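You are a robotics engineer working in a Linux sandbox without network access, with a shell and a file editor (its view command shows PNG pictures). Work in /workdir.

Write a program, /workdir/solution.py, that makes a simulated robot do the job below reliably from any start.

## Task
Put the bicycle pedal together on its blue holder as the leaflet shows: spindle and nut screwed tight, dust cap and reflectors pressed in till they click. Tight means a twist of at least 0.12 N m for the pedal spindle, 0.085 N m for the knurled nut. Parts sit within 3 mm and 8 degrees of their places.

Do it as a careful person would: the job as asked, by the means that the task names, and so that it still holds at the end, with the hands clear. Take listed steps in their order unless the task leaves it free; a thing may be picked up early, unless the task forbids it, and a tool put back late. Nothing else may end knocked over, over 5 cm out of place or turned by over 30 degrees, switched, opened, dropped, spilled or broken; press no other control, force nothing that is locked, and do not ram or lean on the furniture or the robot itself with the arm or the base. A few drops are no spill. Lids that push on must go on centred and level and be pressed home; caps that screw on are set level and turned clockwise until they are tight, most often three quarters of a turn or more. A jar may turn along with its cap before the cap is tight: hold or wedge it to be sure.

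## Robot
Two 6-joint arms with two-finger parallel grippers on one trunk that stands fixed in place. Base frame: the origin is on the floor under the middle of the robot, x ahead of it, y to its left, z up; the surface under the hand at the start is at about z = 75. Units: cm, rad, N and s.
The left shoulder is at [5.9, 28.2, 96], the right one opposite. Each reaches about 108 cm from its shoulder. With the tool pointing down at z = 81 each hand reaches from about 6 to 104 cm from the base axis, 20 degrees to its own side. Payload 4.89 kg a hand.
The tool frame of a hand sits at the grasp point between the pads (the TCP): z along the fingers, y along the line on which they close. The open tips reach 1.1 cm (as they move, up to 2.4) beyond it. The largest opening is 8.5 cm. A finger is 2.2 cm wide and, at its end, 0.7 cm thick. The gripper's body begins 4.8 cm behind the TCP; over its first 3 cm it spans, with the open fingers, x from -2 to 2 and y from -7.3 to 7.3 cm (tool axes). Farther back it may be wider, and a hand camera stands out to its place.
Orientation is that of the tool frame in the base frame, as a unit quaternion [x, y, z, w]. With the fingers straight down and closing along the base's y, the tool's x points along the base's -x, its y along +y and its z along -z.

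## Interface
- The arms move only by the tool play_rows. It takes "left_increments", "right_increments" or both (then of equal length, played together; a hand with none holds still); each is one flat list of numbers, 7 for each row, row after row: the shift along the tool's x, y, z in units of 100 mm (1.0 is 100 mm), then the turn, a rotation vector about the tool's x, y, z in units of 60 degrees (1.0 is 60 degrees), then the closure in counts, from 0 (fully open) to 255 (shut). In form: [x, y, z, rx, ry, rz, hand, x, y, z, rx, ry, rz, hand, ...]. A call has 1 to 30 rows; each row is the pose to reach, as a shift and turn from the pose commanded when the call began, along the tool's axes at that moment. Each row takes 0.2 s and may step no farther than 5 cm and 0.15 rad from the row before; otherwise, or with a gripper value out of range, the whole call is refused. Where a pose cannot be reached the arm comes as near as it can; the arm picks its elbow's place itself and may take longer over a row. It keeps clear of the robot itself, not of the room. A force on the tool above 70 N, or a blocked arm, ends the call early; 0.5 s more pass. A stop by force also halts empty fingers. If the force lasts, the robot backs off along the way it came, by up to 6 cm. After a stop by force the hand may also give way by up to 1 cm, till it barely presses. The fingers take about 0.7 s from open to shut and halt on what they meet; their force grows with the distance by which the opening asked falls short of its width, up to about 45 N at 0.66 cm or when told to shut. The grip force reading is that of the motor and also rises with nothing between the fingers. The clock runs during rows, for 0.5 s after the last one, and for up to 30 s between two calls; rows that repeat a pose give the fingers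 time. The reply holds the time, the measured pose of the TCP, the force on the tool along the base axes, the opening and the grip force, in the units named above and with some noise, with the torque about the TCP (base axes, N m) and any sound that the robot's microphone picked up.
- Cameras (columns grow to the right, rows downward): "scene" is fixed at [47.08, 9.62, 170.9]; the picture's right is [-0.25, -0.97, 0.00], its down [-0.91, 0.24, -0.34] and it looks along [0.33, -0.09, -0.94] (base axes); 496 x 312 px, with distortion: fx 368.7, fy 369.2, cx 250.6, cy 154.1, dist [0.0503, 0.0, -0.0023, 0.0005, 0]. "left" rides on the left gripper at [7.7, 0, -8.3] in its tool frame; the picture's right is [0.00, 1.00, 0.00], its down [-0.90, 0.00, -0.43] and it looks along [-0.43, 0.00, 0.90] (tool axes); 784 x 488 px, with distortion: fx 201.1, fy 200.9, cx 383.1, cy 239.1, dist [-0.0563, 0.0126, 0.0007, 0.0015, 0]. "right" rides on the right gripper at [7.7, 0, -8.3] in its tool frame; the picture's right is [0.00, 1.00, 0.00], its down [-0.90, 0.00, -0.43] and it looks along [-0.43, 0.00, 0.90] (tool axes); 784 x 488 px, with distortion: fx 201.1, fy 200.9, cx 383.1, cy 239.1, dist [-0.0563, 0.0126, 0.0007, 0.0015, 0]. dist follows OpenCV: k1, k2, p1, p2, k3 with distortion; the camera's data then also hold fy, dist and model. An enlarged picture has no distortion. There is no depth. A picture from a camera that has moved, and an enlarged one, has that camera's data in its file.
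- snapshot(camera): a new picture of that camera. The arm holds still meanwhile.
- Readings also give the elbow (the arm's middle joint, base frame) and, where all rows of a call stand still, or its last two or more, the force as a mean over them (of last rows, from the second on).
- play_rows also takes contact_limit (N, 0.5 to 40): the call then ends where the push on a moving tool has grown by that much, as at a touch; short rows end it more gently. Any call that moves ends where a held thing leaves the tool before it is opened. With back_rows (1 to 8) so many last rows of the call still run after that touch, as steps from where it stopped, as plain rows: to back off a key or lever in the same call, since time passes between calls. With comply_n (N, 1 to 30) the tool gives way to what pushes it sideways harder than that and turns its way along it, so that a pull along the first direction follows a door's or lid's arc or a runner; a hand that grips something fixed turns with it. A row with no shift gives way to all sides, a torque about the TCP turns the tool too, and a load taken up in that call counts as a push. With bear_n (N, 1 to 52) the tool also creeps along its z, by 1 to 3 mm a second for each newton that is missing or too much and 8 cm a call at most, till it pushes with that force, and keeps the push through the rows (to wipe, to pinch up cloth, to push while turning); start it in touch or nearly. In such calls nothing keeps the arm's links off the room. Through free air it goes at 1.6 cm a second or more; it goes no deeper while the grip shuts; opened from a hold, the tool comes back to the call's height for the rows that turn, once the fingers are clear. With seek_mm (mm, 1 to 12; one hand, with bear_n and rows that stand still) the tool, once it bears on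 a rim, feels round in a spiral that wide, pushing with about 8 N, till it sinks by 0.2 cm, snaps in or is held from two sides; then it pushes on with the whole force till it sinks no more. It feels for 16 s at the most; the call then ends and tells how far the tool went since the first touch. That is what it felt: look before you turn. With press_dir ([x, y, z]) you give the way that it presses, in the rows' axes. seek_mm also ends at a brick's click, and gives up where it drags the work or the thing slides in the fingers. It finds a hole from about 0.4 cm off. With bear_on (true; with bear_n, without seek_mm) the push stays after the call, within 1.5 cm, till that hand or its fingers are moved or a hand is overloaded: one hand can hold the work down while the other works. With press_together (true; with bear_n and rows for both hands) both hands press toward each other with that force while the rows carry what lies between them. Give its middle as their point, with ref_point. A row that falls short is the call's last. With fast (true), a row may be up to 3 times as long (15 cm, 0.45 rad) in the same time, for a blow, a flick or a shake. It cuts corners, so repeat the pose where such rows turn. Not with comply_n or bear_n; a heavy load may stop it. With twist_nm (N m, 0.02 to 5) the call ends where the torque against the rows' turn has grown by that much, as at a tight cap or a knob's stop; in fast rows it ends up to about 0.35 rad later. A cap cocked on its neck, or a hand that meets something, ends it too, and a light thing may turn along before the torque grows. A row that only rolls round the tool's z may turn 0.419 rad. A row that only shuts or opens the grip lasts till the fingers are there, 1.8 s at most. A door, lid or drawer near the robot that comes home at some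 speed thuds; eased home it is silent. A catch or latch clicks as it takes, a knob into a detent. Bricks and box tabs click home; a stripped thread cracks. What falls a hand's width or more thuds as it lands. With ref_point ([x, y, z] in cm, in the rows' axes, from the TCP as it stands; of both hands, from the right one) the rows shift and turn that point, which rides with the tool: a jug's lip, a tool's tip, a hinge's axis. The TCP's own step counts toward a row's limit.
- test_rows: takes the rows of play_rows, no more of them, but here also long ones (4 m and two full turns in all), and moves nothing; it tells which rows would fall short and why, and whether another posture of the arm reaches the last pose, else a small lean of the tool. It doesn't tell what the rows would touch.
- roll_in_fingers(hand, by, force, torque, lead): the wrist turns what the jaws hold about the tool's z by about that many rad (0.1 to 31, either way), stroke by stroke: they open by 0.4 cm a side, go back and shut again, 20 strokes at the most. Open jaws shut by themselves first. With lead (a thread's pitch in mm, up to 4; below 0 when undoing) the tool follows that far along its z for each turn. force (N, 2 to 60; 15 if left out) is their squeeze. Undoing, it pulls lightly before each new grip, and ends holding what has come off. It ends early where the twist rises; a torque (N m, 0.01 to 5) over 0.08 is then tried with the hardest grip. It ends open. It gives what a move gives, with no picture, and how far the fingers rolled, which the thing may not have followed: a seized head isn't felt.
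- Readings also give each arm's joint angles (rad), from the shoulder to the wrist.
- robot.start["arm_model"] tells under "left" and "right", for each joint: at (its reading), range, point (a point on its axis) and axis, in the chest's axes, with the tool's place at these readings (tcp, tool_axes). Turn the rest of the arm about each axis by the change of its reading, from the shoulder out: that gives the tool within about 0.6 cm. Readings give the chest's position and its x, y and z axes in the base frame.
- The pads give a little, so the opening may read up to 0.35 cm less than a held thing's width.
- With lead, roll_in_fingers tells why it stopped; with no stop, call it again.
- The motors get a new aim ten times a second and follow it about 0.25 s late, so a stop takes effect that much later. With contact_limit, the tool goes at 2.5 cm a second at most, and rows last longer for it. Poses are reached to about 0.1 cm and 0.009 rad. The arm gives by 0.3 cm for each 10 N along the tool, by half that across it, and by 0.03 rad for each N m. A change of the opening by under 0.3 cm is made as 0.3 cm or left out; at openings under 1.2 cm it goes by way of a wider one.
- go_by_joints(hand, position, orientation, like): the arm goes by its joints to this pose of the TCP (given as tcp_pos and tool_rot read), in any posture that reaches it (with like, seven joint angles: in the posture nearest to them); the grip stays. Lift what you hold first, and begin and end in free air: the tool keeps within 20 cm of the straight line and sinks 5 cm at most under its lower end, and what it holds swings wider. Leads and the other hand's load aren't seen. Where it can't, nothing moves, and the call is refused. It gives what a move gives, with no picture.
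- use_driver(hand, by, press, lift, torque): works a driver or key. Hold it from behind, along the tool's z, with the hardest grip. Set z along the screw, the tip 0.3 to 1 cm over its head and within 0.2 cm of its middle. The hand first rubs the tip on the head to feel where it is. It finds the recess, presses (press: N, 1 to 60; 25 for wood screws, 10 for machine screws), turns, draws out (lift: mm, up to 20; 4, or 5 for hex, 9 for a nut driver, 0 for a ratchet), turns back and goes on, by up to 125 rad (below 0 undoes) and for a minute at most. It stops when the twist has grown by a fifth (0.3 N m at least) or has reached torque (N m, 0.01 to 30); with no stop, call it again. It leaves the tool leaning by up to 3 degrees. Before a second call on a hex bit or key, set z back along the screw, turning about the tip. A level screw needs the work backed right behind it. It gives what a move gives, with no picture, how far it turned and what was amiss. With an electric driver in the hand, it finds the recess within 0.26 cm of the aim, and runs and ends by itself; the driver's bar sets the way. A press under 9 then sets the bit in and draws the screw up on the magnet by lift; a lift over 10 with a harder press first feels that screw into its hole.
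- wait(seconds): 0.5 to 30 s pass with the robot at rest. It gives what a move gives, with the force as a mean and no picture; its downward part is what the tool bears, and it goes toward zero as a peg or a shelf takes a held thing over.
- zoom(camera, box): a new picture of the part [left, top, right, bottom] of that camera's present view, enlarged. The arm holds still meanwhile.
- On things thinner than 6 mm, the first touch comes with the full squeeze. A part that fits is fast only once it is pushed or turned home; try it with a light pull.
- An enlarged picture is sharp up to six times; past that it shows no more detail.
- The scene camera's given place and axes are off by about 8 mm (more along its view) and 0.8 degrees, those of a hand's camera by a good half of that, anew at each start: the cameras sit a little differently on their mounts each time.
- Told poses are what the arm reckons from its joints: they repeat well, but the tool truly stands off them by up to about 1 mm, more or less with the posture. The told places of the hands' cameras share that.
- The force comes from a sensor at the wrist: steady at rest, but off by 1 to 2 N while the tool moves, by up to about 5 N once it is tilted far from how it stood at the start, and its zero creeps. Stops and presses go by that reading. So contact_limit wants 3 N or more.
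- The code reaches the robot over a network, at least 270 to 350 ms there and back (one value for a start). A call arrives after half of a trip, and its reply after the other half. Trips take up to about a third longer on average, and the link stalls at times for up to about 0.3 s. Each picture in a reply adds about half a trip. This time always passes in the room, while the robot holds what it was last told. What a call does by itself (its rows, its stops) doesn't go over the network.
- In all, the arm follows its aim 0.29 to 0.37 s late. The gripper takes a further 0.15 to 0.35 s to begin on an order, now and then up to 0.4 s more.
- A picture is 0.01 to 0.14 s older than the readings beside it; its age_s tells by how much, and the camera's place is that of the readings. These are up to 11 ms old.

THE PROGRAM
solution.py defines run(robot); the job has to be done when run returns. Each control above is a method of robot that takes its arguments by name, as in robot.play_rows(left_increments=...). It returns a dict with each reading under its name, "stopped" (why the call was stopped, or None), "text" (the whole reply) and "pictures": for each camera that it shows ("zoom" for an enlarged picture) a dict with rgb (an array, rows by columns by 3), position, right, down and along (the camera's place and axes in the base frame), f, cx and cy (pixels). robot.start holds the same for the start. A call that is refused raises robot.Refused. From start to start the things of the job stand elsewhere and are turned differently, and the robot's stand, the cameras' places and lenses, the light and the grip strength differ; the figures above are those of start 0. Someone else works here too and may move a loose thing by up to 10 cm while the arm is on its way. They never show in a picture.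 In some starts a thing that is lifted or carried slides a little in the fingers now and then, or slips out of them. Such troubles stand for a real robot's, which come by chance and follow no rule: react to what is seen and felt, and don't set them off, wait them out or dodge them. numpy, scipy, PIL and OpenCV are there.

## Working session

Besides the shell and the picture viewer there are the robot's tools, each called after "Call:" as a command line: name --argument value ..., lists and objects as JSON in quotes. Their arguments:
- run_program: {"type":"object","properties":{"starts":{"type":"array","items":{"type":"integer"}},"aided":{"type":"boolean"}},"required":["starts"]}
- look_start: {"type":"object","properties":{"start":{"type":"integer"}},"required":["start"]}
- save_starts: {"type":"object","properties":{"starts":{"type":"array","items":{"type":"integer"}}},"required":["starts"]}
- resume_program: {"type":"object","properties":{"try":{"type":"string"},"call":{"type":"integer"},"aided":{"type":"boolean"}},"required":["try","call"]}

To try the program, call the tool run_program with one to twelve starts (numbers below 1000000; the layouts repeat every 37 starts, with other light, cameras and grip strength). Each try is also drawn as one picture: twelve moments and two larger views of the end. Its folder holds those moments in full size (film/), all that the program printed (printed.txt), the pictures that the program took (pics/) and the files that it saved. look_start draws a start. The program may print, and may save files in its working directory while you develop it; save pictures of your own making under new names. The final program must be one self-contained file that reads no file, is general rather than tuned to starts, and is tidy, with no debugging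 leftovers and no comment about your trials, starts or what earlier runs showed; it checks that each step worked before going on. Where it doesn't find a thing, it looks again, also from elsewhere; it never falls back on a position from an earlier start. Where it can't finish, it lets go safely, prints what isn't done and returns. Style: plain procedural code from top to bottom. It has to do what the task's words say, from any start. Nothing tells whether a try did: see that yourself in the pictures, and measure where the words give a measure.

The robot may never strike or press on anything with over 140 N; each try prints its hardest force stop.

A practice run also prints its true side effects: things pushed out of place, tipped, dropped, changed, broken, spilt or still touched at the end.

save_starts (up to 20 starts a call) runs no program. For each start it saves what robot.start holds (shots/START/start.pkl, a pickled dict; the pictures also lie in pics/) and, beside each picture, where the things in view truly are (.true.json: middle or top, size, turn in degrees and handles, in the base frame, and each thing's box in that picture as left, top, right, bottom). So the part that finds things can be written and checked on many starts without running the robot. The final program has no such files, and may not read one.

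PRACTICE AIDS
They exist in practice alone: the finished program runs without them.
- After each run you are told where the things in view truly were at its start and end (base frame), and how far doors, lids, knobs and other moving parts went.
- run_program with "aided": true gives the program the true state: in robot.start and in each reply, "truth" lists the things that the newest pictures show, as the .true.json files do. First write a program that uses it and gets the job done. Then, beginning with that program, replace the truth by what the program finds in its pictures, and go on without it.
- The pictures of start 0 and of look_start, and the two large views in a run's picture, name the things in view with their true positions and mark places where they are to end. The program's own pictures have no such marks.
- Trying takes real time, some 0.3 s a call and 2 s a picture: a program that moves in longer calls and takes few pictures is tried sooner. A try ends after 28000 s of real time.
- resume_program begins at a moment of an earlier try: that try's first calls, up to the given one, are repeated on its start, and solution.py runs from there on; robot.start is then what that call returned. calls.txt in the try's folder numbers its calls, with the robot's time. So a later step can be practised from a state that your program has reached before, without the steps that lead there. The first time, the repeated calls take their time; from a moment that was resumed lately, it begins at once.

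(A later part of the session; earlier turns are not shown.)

```bash
cd /workdir; for s in 54 74; do echo == $s; grep -v 'hunt\|stroke\|twist \|calibr' runs/029_start$s/log.txt | cut -c1-220 | head -75; done
```

```text
== 54
#0 t=0 ===== finding the parts
#3 t=5 holder 13 0.9 [84.07  3.9  75.9 ]
#39 t=69    truth holder:[84.0, 4.0, 78.0] z76.2 y-90 t0
#39 t=69 ===== spindle
#39 t=69 plan spindle ('left', np.True_, 9.0, (0.0), 0, ([0. , 0. , 0.9]), (2.0000022000004)) [87.02 19.01 76.86]
#42 t=92 sight spindle l 0.58 err (([-0.02,  0.04,  0.08]), 0, (-29.5)) 
#45 t=97 sight spindle l 0.63 err (([-0.01,  0.07,  0.08]), 0, (-29.9)) 
#49 t=104 DROP spindle [ 2.65 13.12 17.  ]
#50 t=105 LOST spindle
#54 t=109 tower left 0.89 [83.94  4.01 76.26] 0.1 holder:[84.0, 4.0, 78.0] z76.2 y-90 t0
#55 t=109 fitted spindle 0.12 [0.16 0.14 2.47] 114.4 spindle:[86.3, 15.4, 81.4] z76.2 y-89 t0
#58 t=113 tower left 0.91 [83.97  4.   76.26] 0.1 holder:[84.0, 4.0, 78.0] z76.2 y-90 t0
#59 t=113 fitted spindle 0.13 [0.19 0.13 2.48] 112.2 spindle:[86.3, 15.4, 81.4] z76.2 y-89 t0
#67 t=128 examine spindle 0.62 [ 2.27 11.43  0.09] tilt 0  err (([-0.07,  0.03,  0.17]), 0)
#67 t=128 plan spindle ('left', np.True_, 9.0, (0.0), 0, ([0. , 0. , 0.9]), (2.0000022000004)) [86.23 15.43 76.26]
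#70 t=146 sight spindle l 0.59 err (([0.05, 0.08, 0.08]), 0, (-28.8)) 
#73 t=150 sight spindle l 0.63 err (([0.03, 0.11, 0.08]), 0, (28.5)) 
#77 t=156 held spindle 0.45 [-0.02  0.   -0.  ] true slide (([ 0.01,  0.  , -0.03]), 0, (28.9)) 
#78 t=156 tower left 0.85 [83.95  3.97 76.26] 0.2 holder:[84.0, 4.0, 78.0] z76.2 y-90 t0
#80 t=161 set spindle False foot 3.2 enough 3.45 [-0.3, 0.1, 0.3]
#82 t=167 twisted in spindle 3.18
#85 t=170 fitted spindle 0.47 [-0.01  0.09  3.23] 97.7 spindle:[84.0, 4.0, 84.6] z79.4 y-114 t0
#89 t=178 tower left 0.85 [83.97  3.97 76.26] 0.2 holder:[84.0, 4.0, 78.0] z76.2 y-90 t0
#133 t=287 hex ('left', 30, (80.0), (-130.0))
#137 t=295 tower left 0.87 [83.92  3.99 76.26] 0.3 holder:[84.0, 4.0, 78.0] z76.2 y-90 t0
#138 t=295 fitted spindle 0.47 [0.   0.   2.52] 106.5 spindle:[84.0, 4.0, 83.9] z78.6 y-41 t0
#152 t=314    truth spindle:[84.0, 4.0, 83.9] z78.6 y-56 t0 | holder:[84.0, 4.0, 78.0] z76.2 y-90 t0
#152 t=314 ===== seal ring
#152 t=314 plan seal ('left', np.True_, 0.2, (0.0), 25, ([0. , 0. , 1.9]), (3.5000003800011497)) [77.94 25.92 77.26]
#156 t=321 sight seal l 0.87 err (([-0.03,  0.08,  0.02]), 0, (0.0)) 
#159 t=325 sight seal l 0.82 err (([-0.06,  0.08, -0.  ]), 0, (0.0)) 
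#163 t=333    text ['heard: thud']
#163 t=333 DROP seal [-2.65  8.77 16.61]
#164 t=335 LOST seal
#165 t=335 fitted seal 0.03 [0.03 0.02 4.85] 90.3 seal:[80.1, 13.9, 76.4] z76.2 y-58 t180
#168 t=339 tower left 0.89 [83.92  4.   76.26] 0.1 holder:[84.0, 4.0, 78.0] z76.2 y-90 t0
#169 t=339 fitted seal 0.06 [-0.06  0.04  4.61] 90.1 seal:[80.1, 13.9, 76.4] z76.2 y-58 t180
#177 t=354 examine seal 0.84 [-3.82  9.84  0.02] tilt 0  err (([-0.  , -0.05,  0.07]), 180)
#177 t=354 plan seal ('left', np.True_, 0.2, (-30.0), 25, ([0.87, 0.  , 2.34]), (3.5000003800011497)) [80.1  13.85 76.25]
#180 t=368 sight seal l 0.84 err (([-0.04,  0.03,  0.04]), 180, (0.0)) 
#183 t=372 sight seal l 0.82 err (([-0.07,  0.01,  0.04]), 180, (0.0)) 
#184 t=374    text ['stopped in row 1 (left hand): the held thing left the tool; the commanded pose is now the measured one']
#194 t=391 examine seal 0.87 [-6.39  7.76 -0.04] tilt 0  err (([ 0.03, -0.03,  0.01]), 180)
#194 t=391 plan seal ('left', np.True_, 0.2, (-60.0), 25, ([0.87, 0.  , 2.34]), (3.5000003800011497)) [77.53 11.77 76.25]
#197 t=404 sight seal l 0.85 err (([-0.08,  0.05,  0.02]), 180, (0.0)) 
#200 t=408 sight seal l 0.81 err (([-0.09,  0.05,  0.03]), 180, (0.0)) 
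#211 t=428 examine seal 0.87 [-5.89  8.31  0.01] tilt 0  err (([0.03, 0.02, 0.06]), 180)
#211 t=428 plan seal ('left', np.True_, 0.2, (90.0), 25, ([0.87, 0.  , 2.34]), (3.5000003800011497)) [78.03 12.32 76.25]
#214 t=445 sight seal l 0.85 err (([-0.1 ,  0.03,  0.03]), 180, (0.0)) 
#217 t=449 sight seal l 0.81 err (([-0.11,  0.04,  0.01]), 180, (0.0)) 
#228 t=470 examine seal 0.87 [-5.91  8.29  0.37] tilt 180  err (([ 0.01, -0.  ,  0.04]), 180)
#228 t=470 plan seal ('left', np.True_, 0.2, (-90.0), 35, ([0.87, 0.  , 2.34]), (3.5000003800011497)) [78.01 12.3  76.25]
#231 t=484 sight seal l 0.84 err (([-0.07,  0.02,  0.03]), 180, (-0.0)) 
#234 t=487 sight seal l 0.77 err (([-0.09,  0.03,  0.03]), 180, (-0.0)) 
#245 t=508 examine seal 0.88 [-5.94  8.32  0.43] tilt 180  err (([-0.02,  0.02,  0.09]), 180)
#245 t=508 plan seal ('left', np.True_, 0.2, (0.0), 25, ([0.87, 0.  , 2.34]), (3.5000003800011497)) [77.98 12.32 76.25]
#248 t=524 sight seal l 0.86 err (([-0.02,  0.07,  0.03]), 180, (0.0)) 
#251 t=528 sight seal l 0.83 err (([-0.05,  0.1 ,  0.04]), 180, (0.0)) 
#262 t=549 examine seal 0.88 [-6.13  6.93 -0.02] tilt 0  err (([-0.01,  0.04,  0.03]), 180)
#262 t=549 plan seal ('left', np.True_, 0.2, (-20.0), 40, ([0.87, 0.  , 2.34]), (3.5000003800011497)) [77.79 10.94 76.25]
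#265 t=564 sight seal l 0.85 err (([-0.21, -0.16,  0.04]), 180, (-0.0)) 
#265 t=564 plan seal ('left', np.True_, 0.2, (-20.0), 40, ([0.87, 0.  , 2.34]), (3.5000003800011497)) [77.74 11.78 76.25]
#269 t=570 sight seal l 0.84 err (([-0.05,  0.08,  0.05]), 180, (-0.0)) 
#269 t=570 plan seal ('left', np.True_, 0.2, (30.0), 25, ([0.87, 0.  , 2.34]), (3.5000003800011497)) [77.58 13.16 76.26]
#273 t=579 sight seal l 0.85 err (([-0.03,  0.11,  0.04]), 180, (-0.0)) 
#276 t=582 sight seal l 0.83 err (([-0.06,  0.12,  0.04]), 180, (-0.0)) 
#277 t=585    text ['stopped in row 1 (left hand): the held thing left the tool; the commanded pose is now the measured one']
#287 t=602 examine seal 0.89 [-6.63  9.75  0.02] tilt 1  err (([-0.01,  0.06,  0.07]), 180)
#287 t=602 plan seal ('left', np.True_, 0.2, (58.947), 25, ([0.87, 0.  , 2.34]), (3.5000003800011497)) [77.29 13.76 76.25]
#290 t=619 sight seal l 0.85 err (([-0.11,  0.1 ,  0.05]), 180, (-0.0)) 
#293 t=623 sight seal l 0.83 err (([-0.12,  0.11,  0.04]), 180, (-0.0)) 
#304 t=643 examine seal 0.87 [-6.72  9.83  0.02] tilt 0  err (([0.01, 0.03, 0.07]), 180)
#304 t=643 plan seal ('left', np.True_, 0.2, (-120.0), 25, ([0.87, 0.  , 2.34]), (3.5000003800011497)) [77.21 13.83 76.25]
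#307 t=658 sight seal l 0.83 err (([-0.03,  0.02,  0.02]), 180, (-0.0)) 
#310 t=662 sight seal l 0.74 err (([-0.01,  0.02,  0.02]), 180, (-0.0)) 
== 74
#0 t=0 ===== finding the parts
#3 t=6 holder 13 0.93 [83.96  3.93 76.9 ]
#43 t=76    truth holder:[84.0, 4.0, 78.0] z76.2 y-90 t0
#43 t=76 ===== spindle
#43 t=76 plan spindle ('left', np.True_, 9.0, (0.0), 0, ([0. , 0. , 0.9]), (2.0000022000004)) [87.11 18.94 76.85]
#46 t=98 sight spindle l 0.60 err (([-0.1 ,  0.07,  0.07]), 0, (-29.7)) 
#49 t=102 sight spindle l 0.59 err (([-0.11,  0.08,  0.07]), 0, (24.9)) 
#53 t=110 DROP spindle [ 1.19  6.11 17.1 ]
#54 t=112 LOST spindle
#55 t=112 fitted spindle 0.15 [0.23 0.08 2.48] 103.5 spindle:[84.9, 8.9, 83.4] z78.2 y-63 t0
#58 t=115 tower left 0.87 [84.04  4.04 76.25] -0.0 holder:[84.0, 4.0, 78.0] z76.2 y-90 t0
#59 t=115 fitted spindle 0.15 [0.12 0.04 2.71] 91.4 spindle:[84.9, 8.9, 83.4] z78.2 y-63 t0
#67 t=130 examine spindle 0.18 [  9.46 -18.56  -0.24] tilt 29 leans err (([  7.83, -20.96,  -2.84]), 0)
#73 t=156 examine spindle 0.25 [17.36  4.5   0.14] tilt 96  err (([17.29,  4.77, -7.58]), 0)
#79 t=190 examine spindle 0.54 [0.97 4.86 2.07] tilt 0  err (([0.11, 0.01, 0.14]), 0)
#79 t=190 plan spindle ('left', np.True_, 9.0, (0.0), 0, ([0. , 0. , 0.9]), (2.0000022000004)) [85.01  8.91 78.18]
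#82 t=217 sight spindle l 0.43 err (([-0.16,  0.03,  0.  ]), 0, (-27.9)) 
#85 t=221 sight spindle l 0.50 err (([-0.16,  0.02,  0.  ]), 0, (-29.3)) 
#89 t=227 held spindle 0.44 [-0.    0.04  0.  ] true slide (([ 0.02,  0.04, -0.12]), 0, (-30.0)) 
#90 t=227 tower left 0.88 [84.03  4.05 76.25] -0.0 holder:[84.0, 4.0, 78.0] z76.2 y-90 t0
#92 t=232 set spindle False foot 3.12 enough 3.45 [0.4, 0.1, 0.2]
#94 t=238 twisted in spindle 3.09
#97 t=241 fitted spindle 0.53 [-0.03  0.03  3.24] 120.9 spindle:[84.0, 4.0, 84.6] z79.4 y-88 t0
#101 t=249 tower left 0.9 [84.04  4.03 76.25] 0.1 holder:[84.0, 4.0, 78.0] z76.2 y-90 t0
#143 t=361 hex ('left', 30, (80.0), (-130.0))
#147 t=370 tower left 0.91 [84.02  4.05 76.25] 0.0 holder:[84.0, 4.1, 78.0] z76.2 y-90 t0
#148 t=370 fitted spindle 0.43 [0.   0.   2.41] 134.8 spindle:[84.0, 4.1, 83.9] z78.6 y-15 t0
#161 t=389    truth spindle:[84.0, 4.1, 83.9] z78.6 y-28 t0 | holder:[84.0, 4.1, 78.0] z76.2 y-90 t0
#161 t=389 ===== seal ring
#161 t=389 plan seal ('left', np.True_, 0.2, (0.0), 25, ([0. , 0. , 1.9]), (3.5000003800011497)) [78.09 26.01 77.25]
#165 t=396 sight seal l 0.86 err (([-0.1 ,  0.08,  0.05]), 0, (0.0)) 
#168 t=400 sight seal l 0.88 err (([-0.11,  0.08,  0.05]), 0, (0.0)) 
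#172 t=408    text ['heard: thud']
#172 t=408 DROP seal [-5.07 16.78 16.57]
#173 t=410 LOST seal
#176 t=412 tower left 0.94 [84.06  4.06 76.25] -0.0 holder:[84.0, 4.1, 78.0] z76.2 y-90 t0
#177 t=412 fitted seal 0.05 [-0.07  0.03  4.54] 90.0 seal:[80.0, 19.1, 76.4] z76.2 y-92 t0
#180 t=416 tower left 0.94 [84.04  4.05 76.25] -0.1 holder:[84.0, 4.1, 78.0] z76.2 y-90 t0
#181 t=416 fitted seal 0.05 [-0.04  0.03  4.47] 89.9 seal:[80.0, 19.1, 76.4] z76.2 y-92 t0
#189 t=431 examine seal 0.88 [-3.98 15.01  0.43] tilt 180  err (([ 0.06, -0.04,  0.09]), 0)
#189 t=431 plan seal ('left', np.True_, 0.2, (0.0), 25, ([0.87, 0.  , 2.34]), (3.5000003800011497)) [80.06 19.06 76.24]
#192 t=445 sight seal l 0.84 err (([-0.07,  0.01,  0.06]), 0, (0.0)) 
#195 t=449 sight seal l 0.80 err (([-0.1 ,  0.01,  0.06]), 0, (0.0)) 
#206 t=468 examine seal 0.90 [-3.84 14.79 -0.02] tilt 1  err (([0.1 , 0.04, 0.02]), 0)
#206 t=468 plan seal ('left', np.True_, 0.2, (30.0), 25, ([0.87, 0.  , 2.34]), (3.5000003800011497)) [80.2  18.84 76.24]
#209 t=483 sight seal l 0.76 err (([-0.11,  0.04,  0.07]), 0, (-0.0)) 
#212 t=487 sight seal l 0.80 err (([-0.13,  0.07,  0.06]), 0, (-0.0)) 
#213 t=489    text ['heard: thud', 'stopped in row 1 (left hand): the held thing left the tool; the commanded pose is now the measured one']
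#223 t=506 examine seal 0.89 [-4.34 15.7   0.03] tilt 0  err (([0.1 , 0.05, 0.07]), 0)
#223 t=506 plan seal ('left', np.True_, 0.2, (-30.0), 25, ([0.87, 0.  , 2.34]), (3.5000003800011497)) [79.7  19.75 76.24]
#226 t=519 sight seal l 0.76 err (([-0.07,  0.14,  0.07]), 0, (-0.0)) 
#229 t=523 sight seal l 0.80 err (([-0.09,  0.12,  0.06]), 0, (-0.0)) 
#240 t=543 examine seal 0.89 [-4.86 14.83  0.07] tilt 0  err (([ 0.09, -0.01,  0.11]), 0)
#240 t=543 plan seal ('left', np.True_, 0.2, (-60.0), 25, ([0.87, 0.  , 2.34]), (3.5000003800011497)) [79.19 18.89 76.24]
#243 t=556 sight seal l 0.78 err (([-0.06,  0.09,  0.05]), 0, (-0.0)) 
#246 t=559 sight seal l 0.80 err (([-0.08,  0.1 ,  0.05]), 0, (-0.0)) 
#247 t=562    text ['stopped in row 1 (left hand): the force on the tool passed its limit at 70 N (the readings are from after the stop); the commanded pose is now the mea']
#257 t=580 examine seal 0.88 [-5.19 14.56  0.05] tilt 0  err (([0.06, 0.02, 0.09]), 0)
#257 t=580 plan seal ('left', np.True_, 0.2, (60.0), 25, ([0.87, 0.  , 2.34]), (3.5000003800011497)) [78.86 18.62 76.24]
#260 t=596 sight seal l 0.77 err (([-0.05,  0.01,  0.06]), 0, (0.0)) 
#263 t=600 sight seal l 0.81 err (([-0.08,  0.01,  0.05]), 0, (0.0)) 
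#274 t=620 examine seal 0.89 [-5.19 14.56  0.46] tilt 180  err (([0.05, 0.01, 0.12]), 0)
#274 t=620 plan seal ('left', np.True_, 0.2, (-90.0), 25, ([0.87, 0.  , 2.34]), (3.5000003800011497)) [78.85 18.61 76.24]
#277 t=633 sight seal l 0.78 err (([0.  , 0.05, 0.04]), 0, (-0.0)) 
#280 t=637 sight seal l 0.77 err (([-0.05,  0.06,  0.05]), 0, (-0.0)) 
#281 t=639    text ['stopped in row 1 (left hand): the force on the tool passed its limit at 70 N (the readings are from after the stop); the commanded pose is now the mea']
#291 t=658 examine seal 0.90 [-4.51 14.57  0.44] tilt 180  err (([0.03, 0.03, 0.09]), 0)
#291 t=658 plan seal ('left', np.True_, 0.2, (90.0), 25, ([0.87, 0.  , 2.34]), (3.5000003800011497)) [79.53 18.63 76.24]
#294 t=675 sight seal l 0.77 err (([-0.1 ,  0.01,  0.05]), 0, (-0.0)) 
#297 t=679 sight seal l 0.80 err (([-0.1 ,  0.02,  0.04]), 0, (-0.0)) 
#309 t=702 examine seal 0.81 [-4.37 14.26  1.13] tilt 90  err (([0.09, 0.02, 0.07]), 90)
#309 t=702 plan seal ('left', np.True_, 0.2, (-0.742), 45, ([0.55, 0.  , 2.1 ]), (3.5000008608655166)) [79.3  18.32 77.38]
#312 t=716 sight seal l 0.86 err (([-0.07,  0.04,  0.1 ]), 90, (-0.0)) 
#315 t=720 sight seal l 0.86 err (([-0.1 ,  0.06,  0.08]), 90, (-0.0)) 
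#326 t=739 examine seal 0.83 [-4.36 14.3   1.14] tilt 90  err (([0.1 , 0.05, 0.09]), 90)
```

```bash
cd /workdir; sed -n '/^#177 /,/^#186 /p;/^#198 /,/^#203 /p' runs/029_start54/moves.txt | cut -c1-250; echo; sed -n '/^#244 /,/^#249 /p;/^#313 /,/^#318 /p' runs/029_start74/moves.txt | cut -c1-250; for s in 55 56; do grep 'plan\|examine\|DROP\|set \|text' runs/029_start$s/log.txt | cut -c1-200 | head -16; done
```

```text
#177 t=354 examine seal 0.84 [-3.82  9.84  0.02] tilt 0  err (([-0.  , -0.05,  0.07]), 180)
#177 t=354 plan seal ('left', np.True_, 0.2, (-30.0), 25, ([0.87, 0.  , 2.34]), (3.5000003800011497)) [80.1  13.85 76.25]
#178 t=365.8 l n=6  p=[79.87 13.92 92.88] az=-30.3 tilt=25.1 F=[-1.1, 0.0, 0.1] M=[0.01, -0.09, 0.03] w=3.47 g=0.1 
#179 t=367.8 l n=5  p=[79.91 13.92 81.56] az=-29.9 tilt=25.0 F=[-1.0, 0.3, 0.2] M=[-0.03, -0.08, 0.02] w=3.47 g=0.0 
#180 t=368 sight seal l 0.84 err (([-0.04,  0.03,  0.04]), 180, (0.0)) 
#181 t=369.7 l n=1  p=[79.99 14.02 80.64] az=-29.9 tilt=25.0 F=[-1.7, 0.4, 0.8] M=[-0.02, -0.13, 0.02] w=3.47 g=0.1 
#182 t=371.5 l n=4 {'contact_limit': 6} p=[79.98 13.98 78.96] az=-29.9 tilt=25.2 F=[-0.9, -0.2, 0.9] M=[0.05, -0.03, 0.04] w=3.47 g=0.0 
#183 t=372 sight seal l 0.82 err (([-0.07,  0.01,  0.04]), 180, (0.0)) 
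#184 t=373.7 l n=1  p=[79.97 13.99 78.92] az=-29.9 tilt=25.2 F=[-0.7, 0.2, 0.6] M=[-0.01, -0.02, -0.01] w=0.0 g=27.1 ['stopped in row 1 (left hand): the held thing left the tool; the commanded pose is now the measured one']
#184 t=374    text ['stopped in row 1 (left hand): the held thing left the tool; the commanded pose is now the measured one']
#185 t=375.5 l n=1  p=[79.96 13.98 78.98] az=-29.9 tilt=25.2 F=[-0.7, -0.3, 0.6] M=[0.05, -0.03, 0.01] w=3.47 g=0.1 
#186 t=377.5 l n=5  p=[79.91 14.   92.88] az=-29.9 tilt=25.2 F=[-0.6, 0.6, -0.3] M=[-0.1, -0.06, -0.03] w=3.47 g=0.1 
#198 t=406.2 l n=1  p=[77.44 12.   80.62] az=-60.0 tilt=25.0 F=[-0.1, -0.6, 0.1] M=[0.07, 0.0, 0.03] w=3.47 g=0.1 
#199 t=408.0 l n=4 {'contact_limit': 6} p=[77.59 11.95 78.97] az=-60.0 tilt=24.8 F=[-0.9, -0.9, 0.5] M=[0.13, -0.08, 0.09] w=3.47 g=0.0 
#200 t=408 sight seal l 0.81 err (([-0.09,  0.05,  0.03]), 180, (0.0)) 
#201 t=410.2 l n=1  p=[77.56 11.93 79.13] az=-59.9 tilt=24.7 F=[-1.3, 0.0, 4.2] M=[0.07, 0.05, 0.02] w=1.15 g=32.5 
#202 t=412.5 l n=1  p=[77.48 11.97 79.2 ] az=-59.9 tilt=24.7 F=[-0.1, -1.0, 0.1] M=[0.13, 0.0, 0.03] w=3.47 g=0.1 
#203 t=414.5 l n=5  p=[77.57 11.96 92.69] az=-59.9 tilt=24.7 F=[0.3, -0.4, -0.1] M=[0.03, 0.05, -0.02] w=3.47 g=0.1 

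#244 t=557.5 l n=1  p=[79.17 19.07 80.6 ] az=-60.0 tilt=24.9 F=[2.1, -0.4, 0.4] M=[0.1, 0.27, -0.05] w=3.48 g=0.1 
#245 t=559.3 l n=4 {'contact_limit': 6} p=[79.1  19.07 78.93] az=-60.0 tilt=24.9 F=[2.2, -0.1, 0.7] M=[0.07, 0.3, -0.07] w=3.48 g=0.1 
#246 t=559 sight seal l 0.80 err (([-0.08,  0.1 ,  0.05]), 0, (-0.0)) 
#247 t=562.0 l n=1  p=[79.06 19.15 79.14] az=-59.8 tilt=24.9 F=[1.6, 0.4, 3.8] M=[0.12, 0.34, -0.06] w=0.0 g=32.3 ['stopped in row 1 (left hand): the force on the tool passed its limit at 70 N (the readings are from after the stop); the commanded pos
#247 t=562    text ['stopped in row 1 (left hand): the force on the tool passed its limit at 70 N (the readings are from after the stop); the commanded pose is now the mea']
#248 t=563.8 l n=1  p=[79.03 19.14 79.05] az=-59.8 tilt=24.9 F=[2.1, -0.1, 0.4] M=[0.04, 0.28, -0.06] w=3.48 g=0.1 
#249 t=565.8 l n=5  p=[79.04 19.16 92.86] az=-59.8 tilt=24.9 F=[1.8, -0.3, 0.2] M=[0.07, 0.23, -0.05] w=3.48 g=0.0 
#313 t=717.7 l n=1  p=[78.35 18.36 81.91] az=-1.1 tilt=44.8 F=[2.5, -0.4, 1.9] M=[0.1, 0.5, 0.08] w=3.48 g=0.1 
#314 t=719.9 l n=6 {'contact_limit': 6} p=[78.37 18.35 79.32] az=-1.1 tilt=44.9 F=[2.6, -0.1, 2.0] M=[0.07, 0.49, 0.04] w=3.48 g=0.0 
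#315 t=720 sight seal l 0.86 err (([-0.1 ,  0.06,  0.08]), 90, (-0.0)) 
#316 t=722.5 l n=1  p=[78.35 18.36 79.35] az=-1.2 tilt=44.9 F=[2.7, -0.3, 3.2] M=[0.07, 0.49, 0.05] w=1.17 g=39.8 
#317 t=724.1 l n=1  p=[78.37 18.37 79.25] az=-1.2 tilt=44.9 F=[2.5, -0.4, 2.1] M=[0.1, 0.52, 0.07] w=3.57 g=0.1 
#318 t=726.1 l n=5  p=[78.35 18.38 92.72] az=-1.1 tilt=44.9 F=[2.5, -0.6, 1.5] M=[0.12, 0.45, 0.07] w=3.57 g=0.1 
#41 t=72 plan spindle ('left', np.True_, 9.0, (0.0), 3, ([0. , 0. , 0.9]), (2.0000022000004)) [87.08 13.95 76.9 ]
#51 t=104 DROP spindle [ 2.74 13.78 17.15]
#68 t=127 examine spindle 0.24 [ 2.28 17.33  1.29] tilt 28 leans err (([-0.19, -4.9 ,  4.11]), 107)
#74 t=152 examine spindle 0.27 [17.14 -0.18  0.91] tilt 93  err (([ 15.04, -14.83,  -1.14]), 107)
#80 t=185 examine spindle 0.23 [16.37  4.21  0.82] tilt 88 leans err (([ 17.07, -11.12,  -0.84]), 107)
#88 t=220 examine spindle 0.33 [ 2.43 14.46  1.62] tilt 97  err (([ 0.3 , -0.23, -0.78]), 107)
#88 t=220 plan spindle ('left', np.True_, 6.5, (92.894), -50, ([-0.55,  0.  ,  2.1 ]), (2.0000211031503334)) [86.46 13.37 77.52]
#105 t=264 set spindle False foot 3.2 enough 3.45 [-0.9, 3.1, 1.2]
#125 t=301 examine spindle 0.19 [  5.57 -18.26   0.64] tilt 20 leans err (([ 15.52, -21.58,   4.85]), 94)
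#131 t=328 examine spindle 0.38 [-6.53 -2.11  1.26] tilt 95  err (([0.07, 0.06, 0.07]), 94)
#131 t=328 plan spindle ('right', np.True_, 6.5, (134.326), -50, ([-0.55,  0.  ,  2.1 ]), (2.000012791125561)) [77.51 -3.17 77.46]
#147 t=373 set spindle False foot 3.12 enough 3.45 [0.4, -2.3, -0.6]
#223 t=538 plan seal ('right', np.True_, 0.2, (0.0), 25, ([0. , 0. , 1.9]), (3.5000003800011497)) [78.04 20.89 77.3 ]
#234 t=557    text ['heard: thud']
#234 t=557 DROP seal [-6.48 21.1  16.67]
#252 t=585 examine seal 0.85 [-4.77 17.86  0.45] tilt 179  err (([ 0.08, -0.07,  0.13]), 0)
#41 t=72 plan spindle ('left', np.True_, 9.0, (0.0), 6, ([0. , 0. , 0.9]), (2.0000022000004)) [92.01 18.92 76.88]
#51 t=111 DROP spindle [ 1.87  9.24 17.22]
#65 t=131 examine spindle 0.23 [17.77  5.44 -0.22] tilt 58 leans err (([14.17, -2.55,  0.67]), 75)
#71 t=164 examine spindle 0.45 [1.66 6.87 0.72] tilt 75 leans err (([-0.1 , -0.1 ,  0.13]), 75)
#71 t=164 plan spindle ('left', False, 6.5, (89.22), -30, ([-0.55,  0.  ,  2.1 ]), (2.0000007567637157)) [90.53 10.84 76.9 ]
#96 t=228 examine spindle 0.66 [-11.14  12.09   0.08] tilt 0  err (([-0.08, -0.06,  0.18]), 0)
#96 t=228 plan spindle ('left', np.True_, 9.0, (0.0), 6, ([0. , 0. , 0.9]), (2.0000022000004)) [77.72 16.04 76.28]
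#109 t=259 set spindle False foot 3.17 enough 3.45 [0.3, 0.3, 0.3]
#270 t=605 plan seal ('left', np.True_, 0.2, (0.0), 25, ([0. , 0. , 1.9]), (3.5000003800011497)) [82.98 25.94 77.28]
#281 t=623    text ['heard: thud']
#281 t=623 DROP seal [-4.71 15.61 16.53]
#298 t=645 examine seal 0.80 [-3.06 12.89  0.5 ] tilt 180  err (([-0.09,  0.01,  0.19]), 0)
#298 t=645 plan seal ('left', np.True_, 0.2, (0.0), 25, ([0.87, 0.  , 2.34]), (3.5000003800011497)) [85.71 16.81 76.27]
#315 t=683 examine seal 0.81 [-2.92 13.    0.11] tilt 0  err (([-0.15, -0.08,  0.18]), 0)
#315 t=683 plan seal ('left', np.True_, 0.2, (30.0), 25, ([0.87, 0.  , 2.34]), (3.5000003800011497)) [85.85 16.92 76.27]
#332 t=721 examine seal 0.82 [-2.74 13.18  0.52] tilt 180  err (([-0.07,  0.01,  0.21]), 0)
```

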